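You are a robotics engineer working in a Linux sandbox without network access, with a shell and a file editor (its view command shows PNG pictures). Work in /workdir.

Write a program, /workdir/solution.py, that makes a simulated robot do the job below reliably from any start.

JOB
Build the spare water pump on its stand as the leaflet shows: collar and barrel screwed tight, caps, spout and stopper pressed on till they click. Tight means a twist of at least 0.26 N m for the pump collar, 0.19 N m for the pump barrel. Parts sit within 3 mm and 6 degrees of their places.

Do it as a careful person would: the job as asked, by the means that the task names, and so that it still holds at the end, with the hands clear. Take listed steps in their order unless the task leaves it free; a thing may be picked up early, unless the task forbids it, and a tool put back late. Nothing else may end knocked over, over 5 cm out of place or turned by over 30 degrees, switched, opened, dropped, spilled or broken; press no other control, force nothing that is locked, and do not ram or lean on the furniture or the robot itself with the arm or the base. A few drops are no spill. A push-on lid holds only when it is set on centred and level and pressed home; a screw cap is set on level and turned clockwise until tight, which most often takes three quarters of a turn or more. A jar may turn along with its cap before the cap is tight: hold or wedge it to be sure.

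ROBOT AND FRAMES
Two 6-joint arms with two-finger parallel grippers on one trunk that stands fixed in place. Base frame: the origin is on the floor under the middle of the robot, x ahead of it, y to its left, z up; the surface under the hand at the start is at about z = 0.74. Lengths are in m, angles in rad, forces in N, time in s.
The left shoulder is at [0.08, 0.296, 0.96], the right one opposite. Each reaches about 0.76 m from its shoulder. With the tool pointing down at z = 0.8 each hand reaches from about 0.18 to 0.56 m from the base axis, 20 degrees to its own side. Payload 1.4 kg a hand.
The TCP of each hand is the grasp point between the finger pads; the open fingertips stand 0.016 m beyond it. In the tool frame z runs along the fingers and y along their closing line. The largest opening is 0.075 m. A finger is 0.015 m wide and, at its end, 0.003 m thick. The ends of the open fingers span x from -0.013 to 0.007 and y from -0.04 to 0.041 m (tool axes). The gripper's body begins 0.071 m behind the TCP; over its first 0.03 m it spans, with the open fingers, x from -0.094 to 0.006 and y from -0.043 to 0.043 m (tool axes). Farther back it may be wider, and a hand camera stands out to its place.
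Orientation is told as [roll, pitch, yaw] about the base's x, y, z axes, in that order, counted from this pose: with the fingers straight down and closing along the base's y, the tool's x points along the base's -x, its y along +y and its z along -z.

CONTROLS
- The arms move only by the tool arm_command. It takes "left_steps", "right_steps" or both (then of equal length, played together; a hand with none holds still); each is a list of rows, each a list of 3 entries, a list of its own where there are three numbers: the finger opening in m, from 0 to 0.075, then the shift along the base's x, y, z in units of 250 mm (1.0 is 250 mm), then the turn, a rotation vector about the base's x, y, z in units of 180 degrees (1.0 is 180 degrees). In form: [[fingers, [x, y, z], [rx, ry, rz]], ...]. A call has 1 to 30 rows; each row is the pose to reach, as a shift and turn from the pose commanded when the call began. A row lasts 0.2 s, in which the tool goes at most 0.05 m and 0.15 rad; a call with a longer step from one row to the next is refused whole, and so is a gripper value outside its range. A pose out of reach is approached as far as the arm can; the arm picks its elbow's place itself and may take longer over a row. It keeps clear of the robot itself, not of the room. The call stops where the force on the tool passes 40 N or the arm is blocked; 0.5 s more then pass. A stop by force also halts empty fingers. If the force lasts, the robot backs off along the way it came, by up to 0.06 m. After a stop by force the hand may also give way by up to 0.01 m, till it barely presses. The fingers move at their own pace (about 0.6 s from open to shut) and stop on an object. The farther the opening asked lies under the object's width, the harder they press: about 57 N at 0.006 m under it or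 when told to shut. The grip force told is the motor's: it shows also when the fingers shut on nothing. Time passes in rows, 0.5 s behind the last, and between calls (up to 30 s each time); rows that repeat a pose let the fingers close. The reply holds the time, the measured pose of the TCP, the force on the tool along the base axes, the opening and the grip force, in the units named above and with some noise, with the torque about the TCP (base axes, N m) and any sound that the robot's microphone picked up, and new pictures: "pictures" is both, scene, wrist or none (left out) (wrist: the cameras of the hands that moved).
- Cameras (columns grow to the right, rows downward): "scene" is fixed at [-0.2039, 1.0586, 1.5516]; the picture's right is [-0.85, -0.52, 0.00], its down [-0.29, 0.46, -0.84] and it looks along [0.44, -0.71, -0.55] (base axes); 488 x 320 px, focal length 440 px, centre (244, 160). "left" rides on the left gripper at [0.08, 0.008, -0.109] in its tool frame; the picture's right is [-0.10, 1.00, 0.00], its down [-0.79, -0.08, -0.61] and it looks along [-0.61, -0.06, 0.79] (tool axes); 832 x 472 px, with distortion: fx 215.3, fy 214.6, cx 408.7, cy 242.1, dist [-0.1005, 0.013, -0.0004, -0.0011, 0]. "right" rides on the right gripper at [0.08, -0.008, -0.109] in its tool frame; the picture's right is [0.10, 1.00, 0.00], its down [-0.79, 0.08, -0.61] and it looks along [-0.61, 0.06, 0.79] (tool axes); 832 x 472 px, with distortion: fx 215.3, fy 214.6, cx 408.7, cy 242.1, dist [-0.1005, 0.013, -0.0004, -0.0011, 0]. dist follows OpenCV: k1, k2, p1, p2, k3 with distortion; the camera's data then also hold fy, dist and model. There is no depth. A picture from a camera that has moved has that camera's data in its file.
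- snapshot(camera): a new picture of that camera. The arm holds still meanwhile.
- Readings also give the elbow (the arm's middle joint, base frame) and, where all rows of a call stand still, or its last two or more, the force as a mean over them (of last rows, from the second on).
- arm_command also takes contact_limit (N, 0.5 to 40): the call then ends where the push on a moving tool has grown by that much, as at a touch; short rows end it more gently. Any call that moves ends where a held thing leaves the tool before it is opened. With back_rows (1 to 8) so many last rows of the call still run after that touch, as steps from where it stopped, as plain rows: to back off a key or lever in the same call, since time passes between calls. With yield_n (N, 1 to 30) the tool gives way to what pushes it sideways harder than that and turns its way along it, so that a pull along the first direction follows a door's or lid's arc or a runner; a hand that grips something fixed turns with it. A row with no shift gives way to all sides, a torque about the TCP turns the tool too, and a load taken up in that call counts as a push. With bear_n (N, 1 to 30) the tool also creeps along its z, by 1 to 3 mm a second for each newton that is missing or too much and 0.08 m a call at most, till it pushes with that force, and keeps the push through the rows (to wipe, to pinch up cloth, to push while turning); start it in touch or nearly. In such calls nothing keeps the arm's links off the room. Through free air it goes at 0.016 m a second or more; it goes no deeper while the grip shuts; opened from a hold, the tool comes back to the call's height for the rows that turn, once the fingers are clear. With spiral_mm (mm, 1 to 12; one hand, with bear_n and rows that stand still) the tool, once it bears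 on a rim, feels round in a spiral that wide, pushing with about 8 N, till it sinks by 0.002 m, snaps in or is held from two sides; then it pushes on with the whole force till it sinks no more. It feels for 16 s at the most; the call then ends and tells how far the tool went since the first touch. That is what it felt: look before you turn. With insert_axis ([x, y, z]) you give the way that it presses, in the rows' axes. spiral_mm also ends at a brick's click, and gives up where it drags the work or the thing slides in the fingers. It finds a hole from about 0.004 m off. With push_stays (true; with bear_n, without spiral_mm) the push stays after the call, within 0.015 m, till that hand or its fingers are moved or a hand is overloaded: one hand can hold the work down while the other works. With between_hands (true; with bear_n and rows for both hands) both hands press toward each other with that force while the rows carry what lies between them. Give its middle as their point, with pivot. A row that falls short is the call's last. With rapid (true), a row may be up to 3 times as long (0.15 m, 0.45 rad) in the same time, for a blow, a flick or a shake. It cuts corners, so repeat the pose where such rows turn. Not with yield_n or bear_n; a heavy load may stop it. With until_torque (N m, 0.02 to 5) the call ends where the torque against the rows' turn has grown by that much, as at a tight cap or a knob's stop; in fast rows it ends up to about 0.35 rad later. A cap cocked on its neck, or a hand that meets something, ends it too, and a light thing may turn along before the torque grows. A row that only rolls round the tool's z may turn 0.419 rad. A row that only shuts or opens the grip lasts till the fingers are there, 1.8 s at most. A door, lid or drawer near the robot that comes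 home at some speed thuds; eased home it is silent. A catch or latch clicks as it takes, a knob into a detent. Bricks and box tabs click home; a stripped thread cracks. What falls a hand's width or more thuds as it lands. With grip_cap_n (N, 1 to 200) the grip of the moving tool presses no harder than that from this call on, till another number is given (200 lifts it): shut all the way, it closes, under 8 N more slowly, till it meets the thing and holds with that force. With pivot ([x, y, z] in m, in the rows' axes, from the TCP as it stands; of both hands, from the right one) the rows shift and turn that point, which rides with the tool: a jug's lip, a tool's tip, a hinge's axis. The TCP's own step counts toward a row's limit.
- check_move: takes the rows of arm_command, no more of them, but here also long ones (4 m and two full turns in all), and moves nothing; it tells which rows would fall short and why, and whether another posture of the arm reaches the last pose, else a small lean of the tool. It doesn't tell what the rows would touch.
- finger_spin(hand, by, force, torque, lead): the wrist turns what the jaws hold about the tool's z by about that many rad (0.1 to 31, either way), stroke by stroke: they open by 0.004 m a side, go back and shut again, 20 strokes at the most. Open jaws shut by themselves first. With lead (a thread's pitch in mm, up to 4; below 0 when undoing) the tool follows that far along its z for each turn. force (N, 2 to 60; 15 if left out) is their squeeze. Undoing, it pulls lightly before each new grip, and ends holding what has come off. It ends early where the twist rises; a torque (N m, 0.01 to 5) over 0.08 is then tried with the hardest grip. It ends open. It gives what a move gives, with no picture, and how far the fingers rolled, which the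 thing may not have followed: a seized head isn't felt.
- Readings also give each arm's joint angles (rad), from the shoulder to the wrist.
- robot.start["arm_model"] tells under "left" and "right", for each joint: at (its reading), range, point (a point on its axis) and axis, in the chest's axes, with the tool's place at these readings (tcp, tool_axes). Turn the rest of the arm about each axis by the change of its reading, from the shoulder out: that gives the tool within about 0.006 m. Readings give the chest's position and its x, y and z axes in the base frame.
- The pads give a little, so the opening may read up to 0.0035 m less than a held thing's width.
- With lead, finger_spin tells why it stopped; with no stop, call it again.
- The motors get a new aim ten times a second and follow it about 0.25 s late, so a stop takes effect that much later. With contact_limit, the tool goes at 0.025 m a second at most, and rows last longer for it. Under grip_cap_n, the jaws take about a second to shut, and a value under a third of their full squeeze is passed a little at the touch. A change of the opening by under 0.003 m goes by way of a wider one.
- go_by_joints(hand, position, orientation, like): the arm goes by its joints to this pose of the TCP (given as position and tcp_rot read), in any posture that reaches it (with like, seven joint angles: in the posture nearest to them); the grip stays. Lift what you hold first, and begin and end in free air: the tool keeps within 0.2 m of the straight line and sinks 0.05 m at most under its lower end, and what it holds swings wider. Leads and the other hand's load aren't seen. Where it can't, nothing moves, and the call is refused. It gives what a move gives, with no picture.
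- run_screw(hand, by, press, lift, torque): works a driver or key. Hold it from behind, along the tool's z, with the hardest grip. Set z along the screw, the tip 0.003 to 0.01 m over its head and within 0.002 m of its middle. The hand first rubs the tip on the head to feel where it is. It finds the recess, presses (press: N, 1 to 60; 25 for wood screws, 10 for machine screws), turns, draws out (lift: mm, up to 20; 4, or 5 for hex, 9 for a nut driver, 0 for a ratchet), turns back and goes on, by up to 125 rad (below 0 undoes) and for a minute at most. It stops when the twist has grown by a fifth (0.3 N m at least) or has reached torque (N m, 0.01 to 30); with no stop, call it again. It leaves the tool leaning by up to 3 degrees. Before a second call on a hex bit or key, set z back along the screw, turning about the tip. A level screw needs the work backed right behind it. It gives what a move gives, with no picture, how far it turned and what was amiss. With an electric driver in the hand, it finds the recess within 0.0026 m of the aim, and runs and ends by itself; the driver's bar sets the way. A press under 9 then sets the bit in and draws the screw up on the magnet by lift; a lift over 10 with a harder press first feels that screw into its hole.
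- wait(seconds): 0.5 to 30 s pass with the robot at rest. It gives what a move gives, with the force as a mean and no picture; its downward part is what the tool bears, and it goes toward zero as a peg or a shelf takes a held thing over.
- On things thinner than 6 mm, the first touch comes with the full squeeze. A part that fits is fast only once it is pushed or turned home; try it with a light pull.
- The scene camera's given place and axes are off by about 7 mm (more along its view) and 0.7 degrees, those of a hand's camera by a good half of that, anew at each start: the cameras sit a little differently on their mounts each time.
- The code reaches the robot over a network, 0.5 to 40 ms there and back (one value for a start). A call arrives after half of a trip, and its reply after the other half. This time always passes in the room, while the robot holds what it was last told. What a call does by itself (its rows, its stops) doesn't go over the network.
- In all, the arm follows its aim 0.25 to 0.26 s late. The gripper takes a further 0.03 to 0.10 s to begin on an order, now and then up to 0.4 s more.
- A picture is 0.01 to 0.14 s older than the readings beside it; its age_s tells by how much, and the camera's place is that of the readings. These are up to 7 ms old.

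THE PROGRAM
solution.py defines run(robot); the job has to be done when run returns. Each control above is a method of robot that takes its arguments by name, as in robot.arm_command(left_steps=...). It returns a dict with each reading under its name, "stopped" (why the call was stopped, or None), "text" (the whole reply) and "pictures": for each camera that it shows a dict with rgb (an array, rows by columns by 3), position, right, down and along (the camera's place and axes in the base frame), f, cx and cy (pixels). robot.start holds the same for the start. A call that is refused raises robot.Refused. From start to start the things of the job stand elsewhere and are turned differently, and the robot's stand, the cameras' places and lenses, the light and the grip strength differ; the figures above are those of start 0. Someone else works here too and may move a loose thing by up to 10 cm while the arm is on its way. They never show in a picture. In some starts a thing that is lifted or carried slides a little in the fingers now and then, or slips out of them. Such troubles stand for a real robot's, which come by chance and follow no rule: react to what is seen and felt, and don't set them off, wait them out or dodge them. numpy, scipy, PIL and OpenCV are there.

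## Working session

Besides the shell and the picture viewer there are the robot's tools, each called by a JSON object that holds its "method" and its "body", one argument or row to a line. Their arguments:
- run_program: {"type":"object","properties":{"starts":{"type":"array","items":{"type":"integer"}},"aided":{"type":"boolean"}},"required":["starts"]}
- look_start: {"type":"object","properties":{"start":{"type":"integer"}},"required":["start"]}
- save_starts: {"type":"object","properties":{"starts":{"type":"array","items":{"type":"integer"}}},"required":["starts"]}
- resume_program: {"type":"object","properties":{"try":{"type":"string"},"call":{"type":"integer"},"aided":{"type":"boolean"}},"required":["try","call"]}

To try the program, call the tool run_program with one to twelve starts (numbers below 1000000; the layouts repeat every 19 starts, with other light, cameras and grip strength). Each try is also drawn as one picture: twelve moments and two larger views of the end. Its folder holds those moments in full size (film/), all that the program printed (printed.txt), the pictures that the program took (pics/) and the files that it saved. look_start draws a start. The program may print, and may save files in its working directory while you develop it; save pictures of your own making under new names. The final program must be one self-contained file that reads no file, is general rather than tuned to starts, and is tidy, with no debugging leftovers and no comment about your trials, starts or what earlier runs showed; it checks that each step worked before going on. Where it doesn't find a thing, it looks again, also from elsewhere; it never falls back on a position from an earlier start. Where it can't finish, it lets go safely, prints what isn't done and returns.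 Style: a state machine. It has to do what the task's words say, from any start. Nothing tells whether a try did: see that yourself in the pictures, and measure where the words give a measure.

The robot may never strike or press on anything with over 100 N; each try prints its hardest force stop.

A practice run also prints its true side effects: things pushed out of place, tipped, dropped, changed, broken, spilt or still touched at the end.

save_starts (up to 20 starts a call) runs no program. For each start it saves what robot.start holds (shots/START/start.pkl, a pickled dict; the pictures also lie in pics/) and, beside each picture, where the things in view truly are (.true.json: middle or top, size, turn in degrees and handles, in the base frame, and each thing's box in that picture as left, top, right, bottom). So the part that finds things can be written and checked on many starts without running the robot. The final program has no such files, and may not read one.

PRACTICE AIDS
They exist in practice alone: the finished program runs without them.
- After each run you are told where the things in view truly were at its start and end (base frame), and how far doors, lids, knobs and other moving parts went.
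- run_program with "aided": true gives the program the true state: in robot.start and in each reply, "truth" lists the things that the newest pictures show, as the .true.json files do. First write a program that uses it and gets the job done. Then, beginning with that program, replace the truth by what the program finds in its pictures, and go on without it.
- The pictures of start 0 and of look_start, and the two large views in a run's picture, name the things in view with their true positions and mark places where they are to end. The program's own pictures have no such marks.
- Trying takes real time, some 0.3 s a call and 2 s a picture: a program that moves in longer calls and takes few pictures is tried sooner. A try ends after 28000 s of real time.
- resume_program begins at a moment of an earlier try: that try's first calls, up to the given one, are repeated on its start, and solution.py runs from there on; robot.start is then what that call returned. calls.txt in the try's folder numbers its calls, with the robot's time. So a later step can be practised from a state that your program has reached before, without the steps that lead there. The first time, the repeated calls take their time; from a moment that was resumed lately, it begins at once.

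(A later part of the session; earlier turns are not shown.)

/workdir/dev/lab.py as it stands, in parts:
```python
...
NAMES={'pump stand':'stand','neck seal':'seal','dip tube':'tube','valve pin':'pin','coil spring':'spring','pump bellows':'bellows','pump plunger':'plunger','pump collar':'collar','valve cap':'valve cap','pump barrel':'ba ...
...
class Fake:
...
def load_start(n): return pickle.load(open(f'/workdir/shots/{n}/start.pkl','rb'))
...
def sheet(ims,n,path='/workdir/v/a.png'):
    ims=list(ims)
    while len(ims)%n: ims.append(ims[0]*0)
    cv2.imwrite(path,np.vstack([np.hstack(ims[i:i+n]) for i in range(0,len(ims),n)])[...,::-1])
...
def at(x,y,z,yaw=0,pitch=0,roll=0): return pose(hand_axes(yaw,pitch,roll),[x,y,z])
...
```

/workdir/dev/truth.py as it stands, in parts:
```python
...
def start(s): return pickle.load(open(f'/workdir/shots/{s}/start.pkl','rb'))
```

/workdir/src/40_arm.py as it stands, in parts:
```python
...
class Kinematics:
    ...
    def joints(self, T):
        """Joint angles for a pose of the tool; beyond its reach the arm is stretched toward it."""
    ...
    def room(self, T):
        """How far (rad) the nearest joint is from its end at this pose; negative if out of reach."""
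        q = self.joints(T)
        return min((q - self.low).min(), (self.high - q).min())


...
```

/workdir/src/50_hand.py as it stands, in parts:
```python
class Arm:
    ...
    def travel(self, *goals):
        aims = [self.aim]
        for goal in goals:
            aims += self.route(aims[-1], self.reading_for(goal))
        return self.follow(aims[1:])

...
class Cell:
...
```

{"method": "resume_program", "body": {
  "try": "022_start0",
  "call": 442
}}

```text
start 0: the program ran to its end; ended at 1108 s after 107 calls; force stops 0; side effects: pump vent is still touched; picture: runs/025_start0/film.png
truly, at the start (base frame, m): pump stand middle [0.428, 0.158, 0.794], turned -179.0 degrees; neck seal middle [0.293, 0.393, 0.754], turned 64.0 degrees; dip tube middle [0.223, 0.268, 0.791], turned 111.0 degrees; valve pin middle [0.248, 0.33, 0.758], turned 155.0 degrees; coil spring middle [0.269, 0.205, 0.766], turned -142.0 degrees; pump bellows middle [0.275, 0.085, 0.769], turned -76.0 degrees; pump plunger middle [0.336, 0.032, 0.769], turned 179.0 degrees; pump collar middle [0.475, 0.396, 0.766], turned -108.0 degrees; valve cap middle [0.292, 0.143, 0.76], turned 155.0 degrees; pump barrel middle [0.403, -0.029, 0.774], turned -94.0 degrees; push cap middle [0.324, -0.077, 0.758], turned -34.0 degrees; pump spout middle [0.308, -0.141, 0.784], turned -90.0 degrees; vent stopper middle [0.217, 0.069, 0.761], turned 55.0 degrees; pump board middle [0.342, 0.099, 0.759], turned -90.0 degrees; pump leaflet middle [0.665, 0.138, 0.873], turned -90.0 degrees
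truly, at the end (base frame, m): pump stand middle [0.427, 0.155, 0.794], turned -178.0 degrees; pump plunger middle [0.428, 0.156, 0.899], turned -158.0 degrees; pump collar middle [0.427, 0.154, 0.843], turned -22.0 degrees; pump barrel middle [0.427, 0.155, 0.871], turned -70.0 degrees; push cap middle [0.428, 0.156, 0.918], turned 24.0 degrees; pump spout middle [0.401, 0.086, 0.879], turned -20.0 degrees; vent stopper middle [0.442, 0.193, 0.878], turned 30.0 degrees; pump board middle [0.342, 0.098, 0.759], turned -90.0 degrees; pump leaflet middle [0.665, 0.138, 0.873], turned -90.0 degrees; white lead middle [0.444, -0.49, 0.743]; white plug middle [0.535, -0.454, 0.747], turned -90.0 degrees; white plug middle [0.535, -0.526, 0.747], turned -90.0 degrees; red plug middle [0.54, -0.644, 0.747], turned -90.0 degrees; loudspeaker middle [0.663, -0.45, 0.816], turned -90.0 degrees
0 (0, 0) [0.6 1.5 5.3] [1.4 2.  1.5] -- 1.7 False
0 (1, 0) [0.9 1.1 3.9] [1.9 1.9 0.4] -- 3.1 False
0 (-1, 0) [0.  0.8 4. ] [0.8 1.  1.5] -- 3.2 False
0 (0, 1) [-1.4  0.6  2.6] [-1.   1.2 -0.2] -- 5.2 False
0 (0, -1) [-1.   0.7  3.6] [-0.3  1.3  0. ] -- 5.0 False
0 (2, 0) [1.1 0.7 3.8] [2.3 1.  0.6] -- 4.3 False
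0 (-2, 0) [4.1 0.4 5.3] [4.5 0.6 3.4] -- 3.9 False
0 (0, 2) [-2.2 -0.1  3. ] [-1.7  0.3  0.3] -- 3.2 False
0 (0, -2) [-2.  -0.2  3.4] [-1.   0.2  0.1] -- 4.5 False
1.0 (0, 0) [-1.1 -0.4  3.5] [-0.1  0.1  0.2] -- 3.7 False
1.0 (1, 0) [2.5 0.  5. ] [3.4 0.7 0.1] -- 4.3 False
1.0 (-1, 0) [0.9 0.  2. ] [1.6 0.1 0.2] -- 4.8 False
1.0 (0, 1) [-2.6 -0.9  3. ] [-1.7 -0.3  0.1] -- 4.5 False
1.0 (0, -1) [-0.2 -0.2  4.5] [ 0.7  0.2 -0. ] -- 3.7 False
1.0 (2, 0) [ 2.1 -0.1  3.4] [3.4 0.2 0.3] -- 3.8 False
1.0 (-2, 0) [ 0.1 -0.2  3.5] [ 0.8 -0.   0.3] -- 3.4 False
1.0 (0, 2) [-1.7  0.6  2.2] [-0.5 -0.3  0.5] -- 2.9 False
1.0 (0, -2) [ 0.6 -0.5  4.5] [1.2 0.1 0.3] -- 3.9 False
1.5 (0, 0) [ 0.1 -0.2  2.6] [ 1.1 -0.3  0.1] -- 3.9 False
1.5 (1, 0) [0.9 0.2 3.2] [ 1.4 -0.1  0.3] -- 3.2 False
1.5 (-1, 0) [-1.7  0.   3.2] [-1.5 -0.5  0.6] -- 1.2 False
1.5 (0, 1) [ 0.2 -0.2  2.5] [2.8 0.2 0.4] -- 3.0 False
1.5 (0, -1) [-0.9 -0.6  3.9] [ 0.6 -0.1  0.3] -- 3.4 False
1.5 (2, 0) [1.8 0.3 3.9] [3.1 0.4 0.5] -- 3.3 False
1.5 (-2, 0) [-2.7 -0.5  4.6] [-1.6  0.3  0.5] -- 3.5 False
1.5 (0, 2) [0.4 0.5 2.9] [1.8 0.6 0.5] -- 4.0 False
1.5 (0, -2) [1.5 0.1 4.5] [1.5 0.5 0.5] -- 3.3 False
```

```bash
cd /workdir/dev; cat truth.py t6.py | cut -c1-200; cat > t10.py <<'E'
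from lab import *
import json
rows=[]
order=['stand','seal','collar','tube','pin','valve cap','spring','bellows','plunger','barrel','push cap','spout','stopper']
for n in order:
    row=[]
    for s in range(0,19):
        best=None
        for side in('left','right'):
            T=json.load(open(f'/workdir/shots/{s}/pics/000_{side}.true.json'))
            for t in T:
                if NAMES.get(t['name'])==n:
                    b=t['box']; d=abs((b[0]+b[2])/2-410)+2*max(0,b[3]-200)
                    if best is None or d<best[0]: best=(d,side,b)
        im=np.zeros((96,96,3),np.uint8)
        if best:
            I=cv2.imread(f'/workdir/shots/{s}/pics/000_{best[1]}.png')[...,::-1]; b=best[2]; h=int(max(b[2]-b[0],b[3]-b[1])*0.65+5)
            im=cv2.resize(cv2.getRectSubPix(I,(2*h,2*h),((b[0]+b[2])/2,(b[1]+b[3])/2)),(96,96),interpolation=cv2.INTER_CUBIC)
        row.append(im)
    rows+=row
sheet(rows,19)
E
python3 t10.py
```

```text
import json,pickle,numpy as np
def truth(s):
    T={}
    for c in ['scene','right','left']:
        for t in json.load(open(f'/workdir/shots/{s}/pics/000_{c}.true.json'))['things']: T.setdefault(t['name'],t)
    return T
def start(s): return pickle.load(open(f'/workdir/shots/{s}/start.pkl','rb'))
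from lab import *
from truth import truth
ims=[]
COL={'stand':(60,60,60),'seal':(255,130,0),'tube':(200,200,200),'pin':(255,0,0),'spring':(150,150,90),'bellows':(130,130,130),'plunger':(0,120,255),'collar':(220,220,255),'valve cap':(0,200,0),'barrel
for s in range(19):
    T={**truth(s+19),**truth(s)}; im=np.full((380,300,3),110,np.uint8); S=330
    f=lambda x,y:(int((x-0.0)*S),int(190-(y-0.08)*S))
    for n in ['pump board','pump leaflet']+[k for k in T if k in NAMES and k!='pump board']:
        if n not in T: continue
        t=T[n]; c=COL.get(NAMES.get(n),(200,180,180)); x,y=t['centre'][:2]; a,b=t['size'][:2]
        if a==b: cv2.circle(im,f(x,y),int(a/2*S),c,-1)
        else:
            R=turn([0,0,t['yaw']*DEG])[:2,:2]; cv2.fillPoly(im,[np.array([f(*(R@[i*a/2,j*b/2]+[x,y])) for i,j in((1,1),(1,-1),(-1,-1),(-1,1))])],c)
    for sg in(1,-1):
        for r in(0.40,0.5,0.6): cv2.circle(im,f(0.06,0.3*sg),int(r*S),(170,170,0))
    cv2.putText(im,str(s),(5,20),0,0.7,(255,255,255)); im[:,-1]=0; im[-1]=0; ims.append(im)
    d=lambda n:[np.hypot(T[n]['centre'][0]-0.06,T[n]['centre'][1]-0.3*sg) for sg in(1,-1)]
    far={NAMES[n]:float(round(min(d(n)),2)) for n in T if n in NAMES and min(d(n))>0.53}
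    print(s,T['pump stand']['centre'][:2],'L %.2f R %.2f'%tuple(d('pump stand')),far)
sheet(ims,7)Traceback (most recent call last):
  File "/workdir/dev/t10.py", line 12, in <module>
    if NAMES.get(t['name'])==n:
                 ~^^^^^^^^
TypeError: string indices must be integers, not 'str'
```

View /workdir/v/a.png

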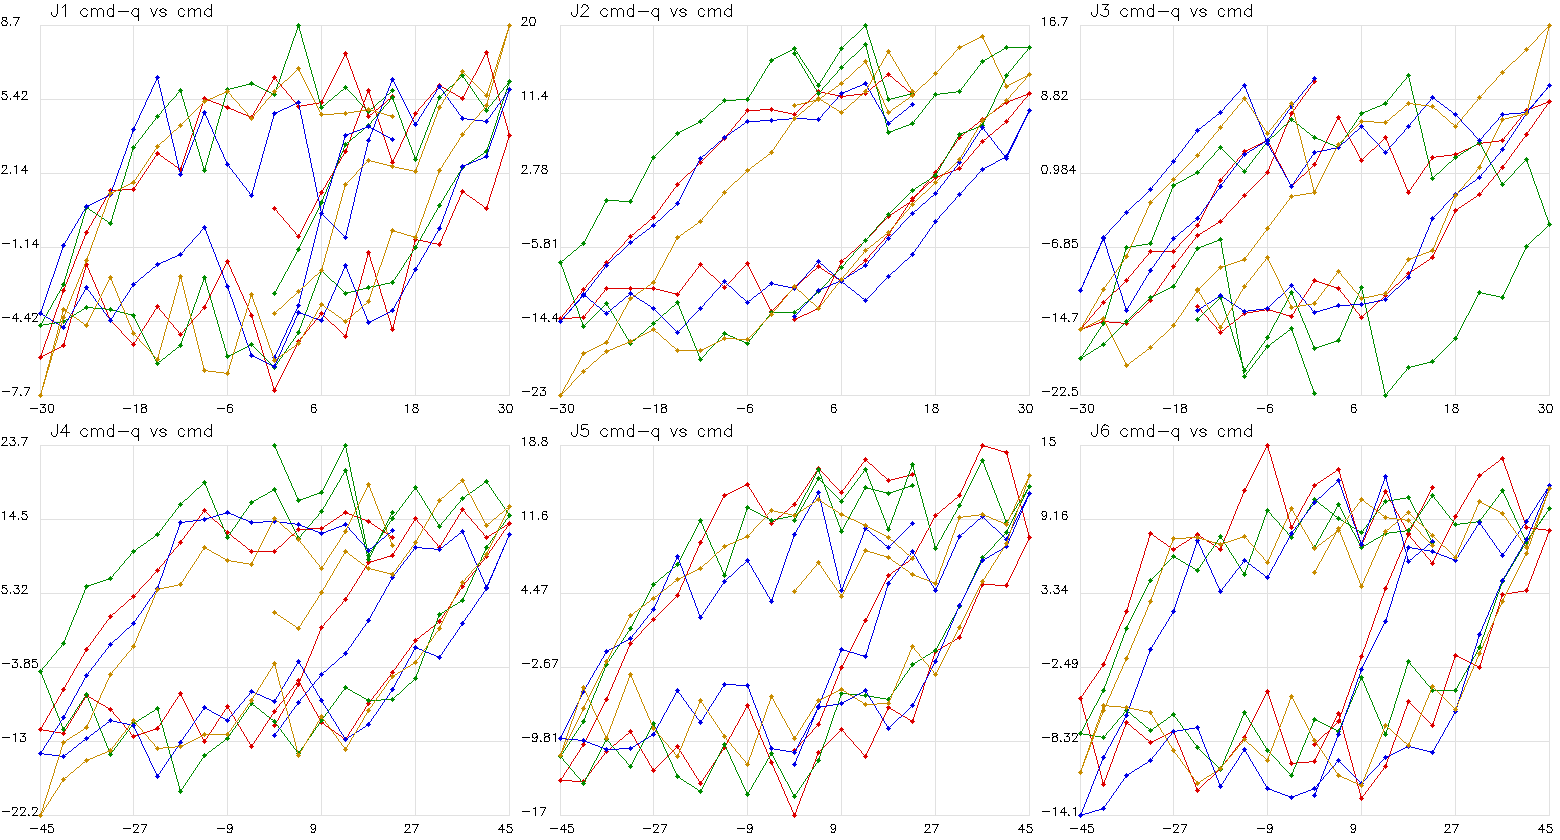

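```bash
cd /workdir/dev; python3 t6.py; cp ../v/a.png ../v/b.png; sed -i "s/true.json'))$/true.json'))['things']/" t10.py; python3 t10.py
```

```text
0 [0.428, 0.158] L 0.39 R 0.59 {}
1 [0.273, 0.069] L 0.31 R 0.43 {}
2 [0.348, 0.017] L 0.40 R 0.43 {'bellows': 0.59}
3 [0.481, 0.025] L 0.50 R 0.53 {'valve cap': 0.6}
4 [0.401, 0.003] L 0.45 R 0.46 {}
5 [0.426, 0.161] L 0.39 R 0.59 {}
6 [0.424, 0.084] L 0.42 R 0.53 {}
7 [0.385, 0.152] L 0.36 R 0.56 {}
8 [0.486, 0.157] L 0.45 R 0.62 {'pin': 0.56}
9 [0.488, 0.2] L 0.44 R 0.66 {'seal': 0.53, 'tube': 0.57, 'plunger': 0.62}
10 [0.353, 0.015] L 0.41 R 0.43 {}
11 [0.348, 0.082] L 0.36 R 0.48 {}
12 [0.526, -0.077] L 0.60 R 0.52 {}
13 [0.433, 0.08] L 0.43 R 0.53 {}
14 [0.555, -0.014] L 0.59 R 0.57 {'stand': 0.57, 'spring': 0.57, 'valve cap': 0.53, 'push cap': 0.57}
15 [0.504, 0.119] L 0.48 R 0.61 {'collar': 0.65}
16 [0.369, -0.027] L 0.45 R 0.41 {}
17 [0.481, 0.004] L 0.51 R 0.52 {}
18 [0.381, 0.039] L 0.41 R 0.47 {}Traceback (most recent call last):
  File "/workdir/dev/t10.py", line 13, in <module>
    b=t['box']; d=abs((b[0]+b[2])/2-410)+2*max(0,b[3]-200)
      ~^^^^^^^
KeyError: 'box'
```

View /workdir/v/a.png

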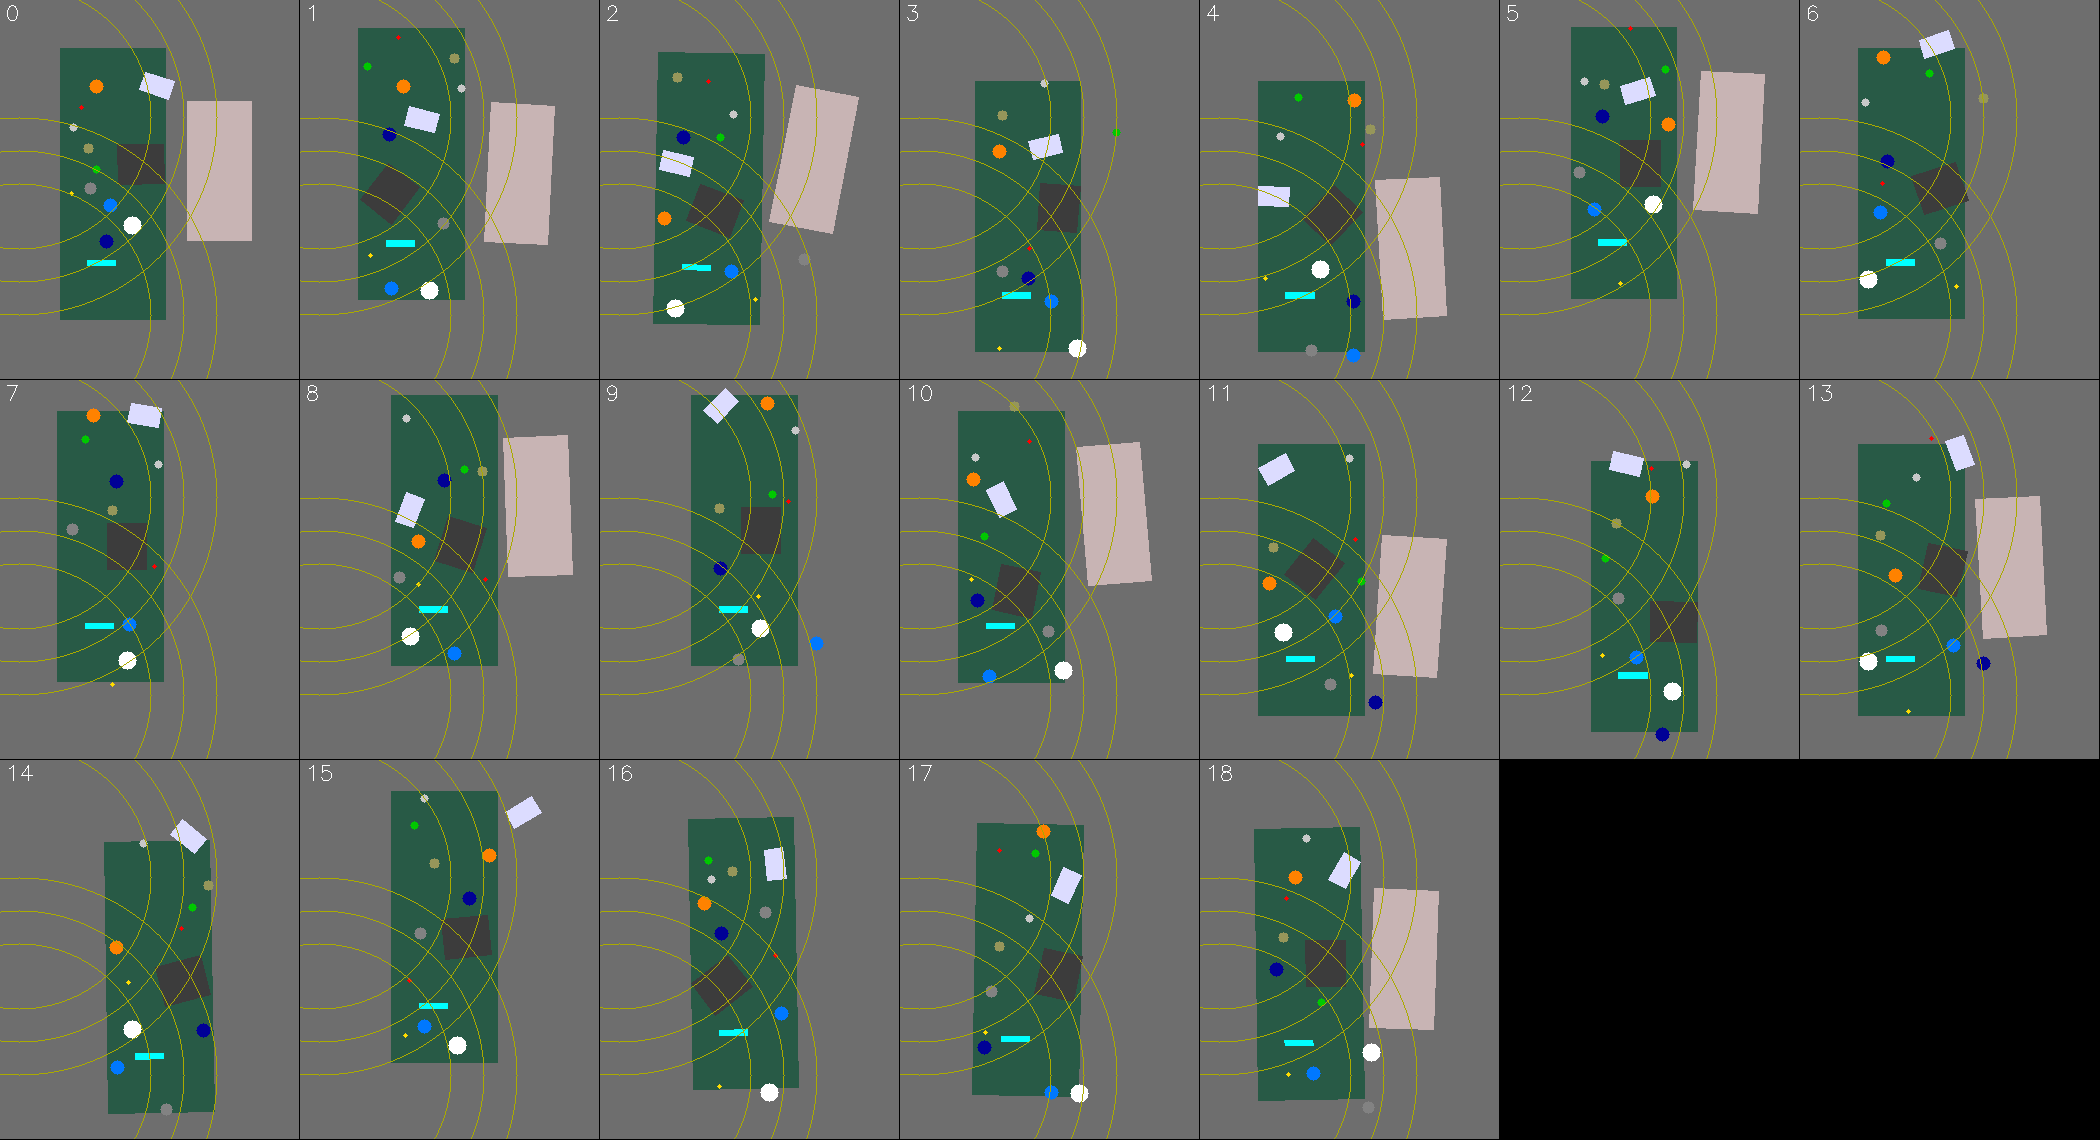

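View /workdir/v/b.png

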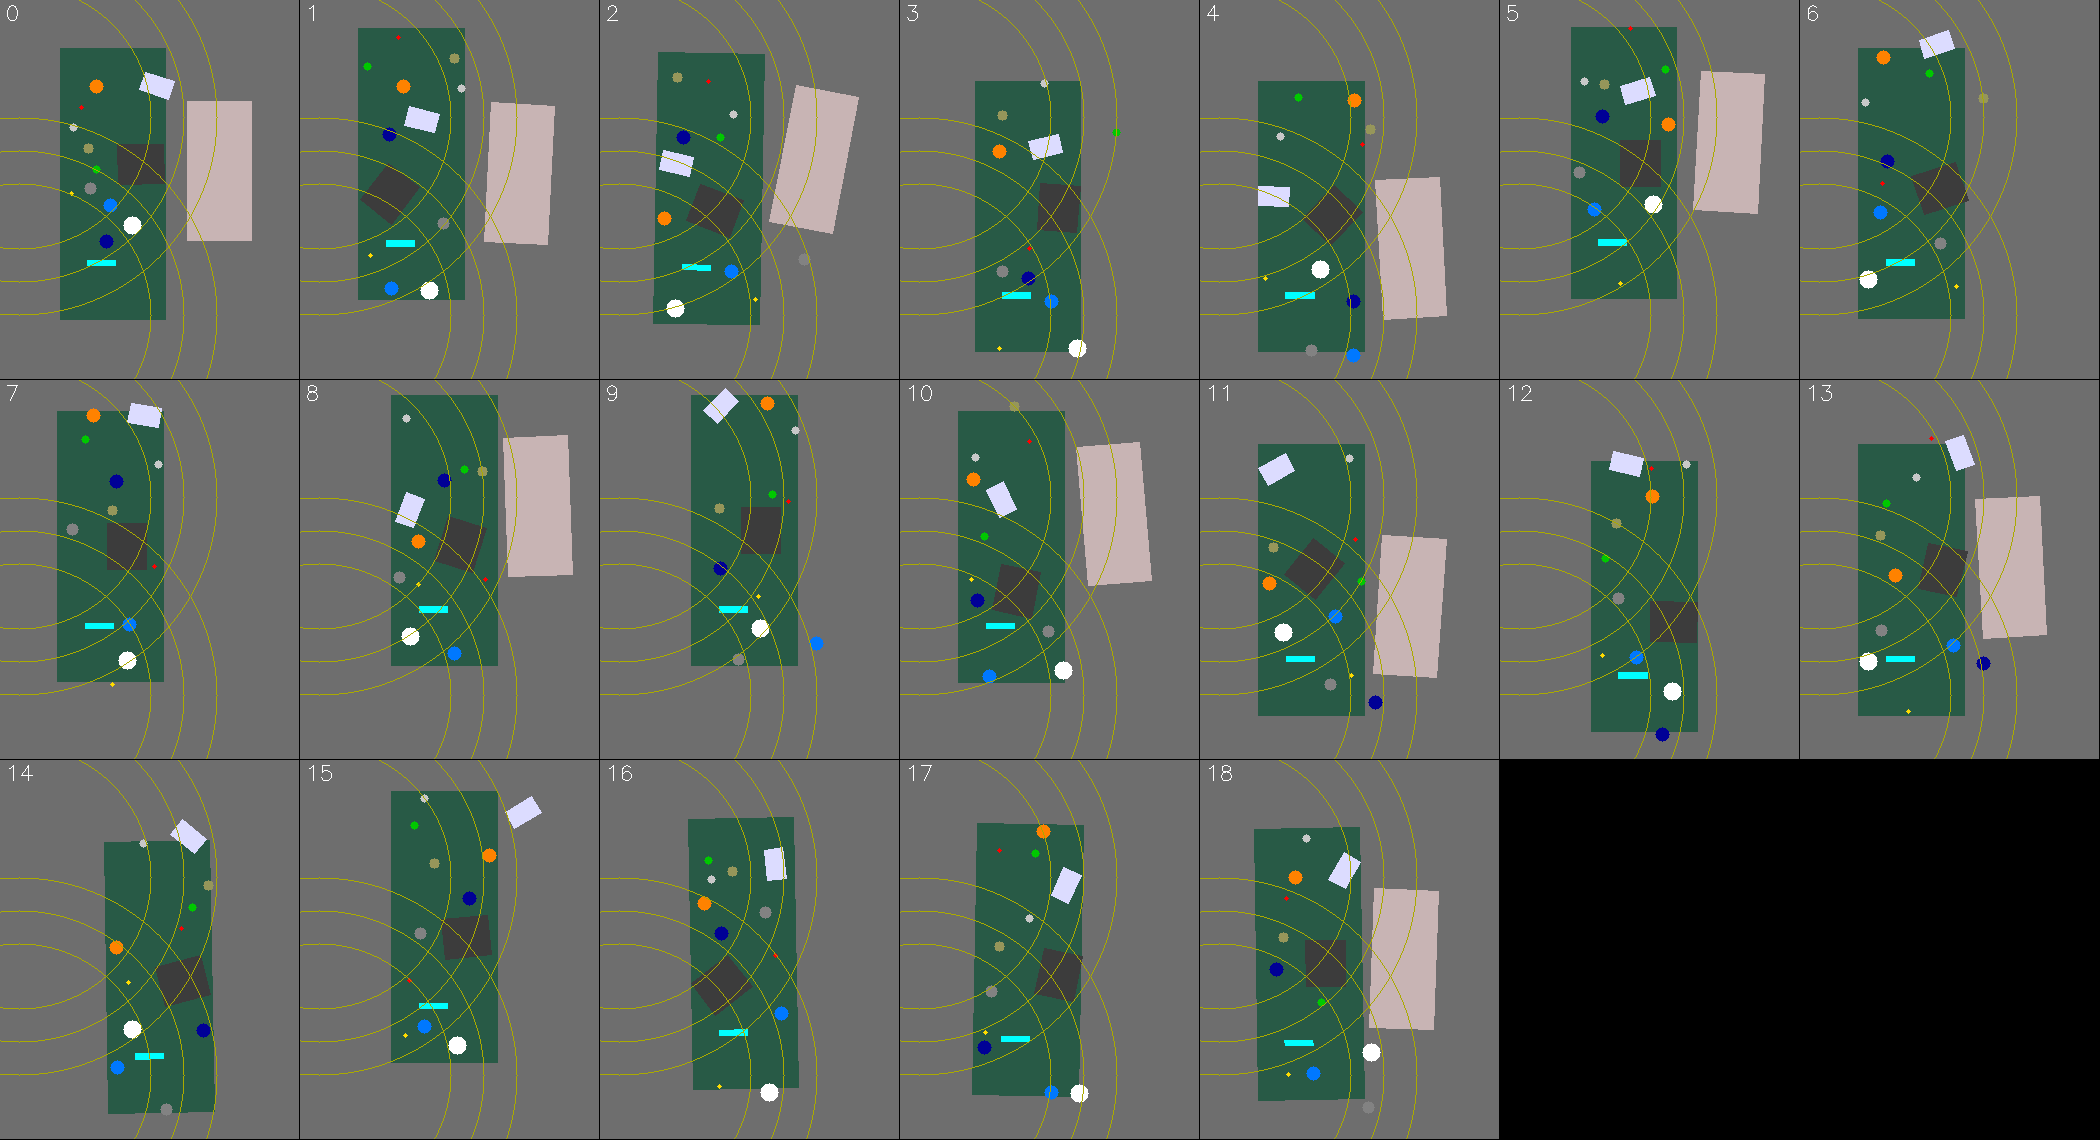

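```bash
cd /workdir; df -h . | tail -1; cat > solution.py <<'E'
import sys; sys.path.insert(0,'/workdir/dev')
from lab import *
def run(robot):
    cell=Cell(robot); L,R=cell.arms['left'],cell.arms['right']; log=[]; T={}
    def shot(A):
        o=robot.snapshot(camera=A.side); log.append((A.side,dict(cell.reply,pictures=None),o['pictures'][A.side]))
        for t in o.get('truth',[]): T.setdefault(t['name'],t)
    def go(A,*a):
        o=A.travel(at(*a))
        if o['cut']: print('cut',A.side,a)
        shot(A)
    go(R,0.32,-0.28,0.95,0,0); go(R,0.40,-0.28,0.96,0,-0.5)
    go(L,0.38,0.10,0.97,-0.3,-0.5); go(L,0.40,0.40,0.96,0.1,-0.5); go(L,0.32,0.42,0.95,0,0)
    go(R,0.38,-0.02,0.97,0.3,-0.5)
    for t in robot.start['truth']: T.setdefault(t['name'],t)
    pickle.dump((robot.start,log,list(T.values())),open('survey.pkl','wb'))
E
python3 - <<'E'
import sys; sys.path.insert(0,'/workdir/dev')
from lab import *
c=Cell(Fake(load_start(0))); L,R=c.arms.values()
print(L.kinematics.low,L.kinematics.high)
for A,a in((R,(0.32,-0.28,0.95,0,0)),(R,(0.40,-0.28,0.96,0,-0.5)),(L,(0.38,0.10,0.97,-0.3,-0.5)),(L,(0.40,0.40,0.96,0.1,-0.5)),(L,(0.32,0.42,0.95,0,0)),(R,(0.38,-0.02,0.97,0.3,-0.5))): print(A.kinematics.room(at(*a)),A.kinematics.joints(at(*a)))
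E
```

```text
/dev/vda        252G  2.1G   80G   3% /
[-2.5831 -1.5359  0.3402 -1.5359  0.0349 -2.0595] [3.0194 2.0595 3.0543 1.5359 3.1067 2.0595]
0.3314314789579136 [0.066  0.1309 1.8062 1.2045 1.5708 0.066 ]
0.8323142589711205 [ 0.0671 -0.0223  1.9613  0.7036  1.6029  0.0589]
0.7659344138882258 [0.5892 0.1217 1.7676 0.77   1.708  0.2554]
0.8223896296331197 [-0.3104  0.0347  1.9027  0.7135  1.4705 -0.1852]
0.31628913603954634 [-0.3761  0.2146  1.7074  1.2196  1.5708 -0.3761]
0.6887150022607784 [0.7618 0.3219 1.5176 0.8472 1.7861 0.4118]
```

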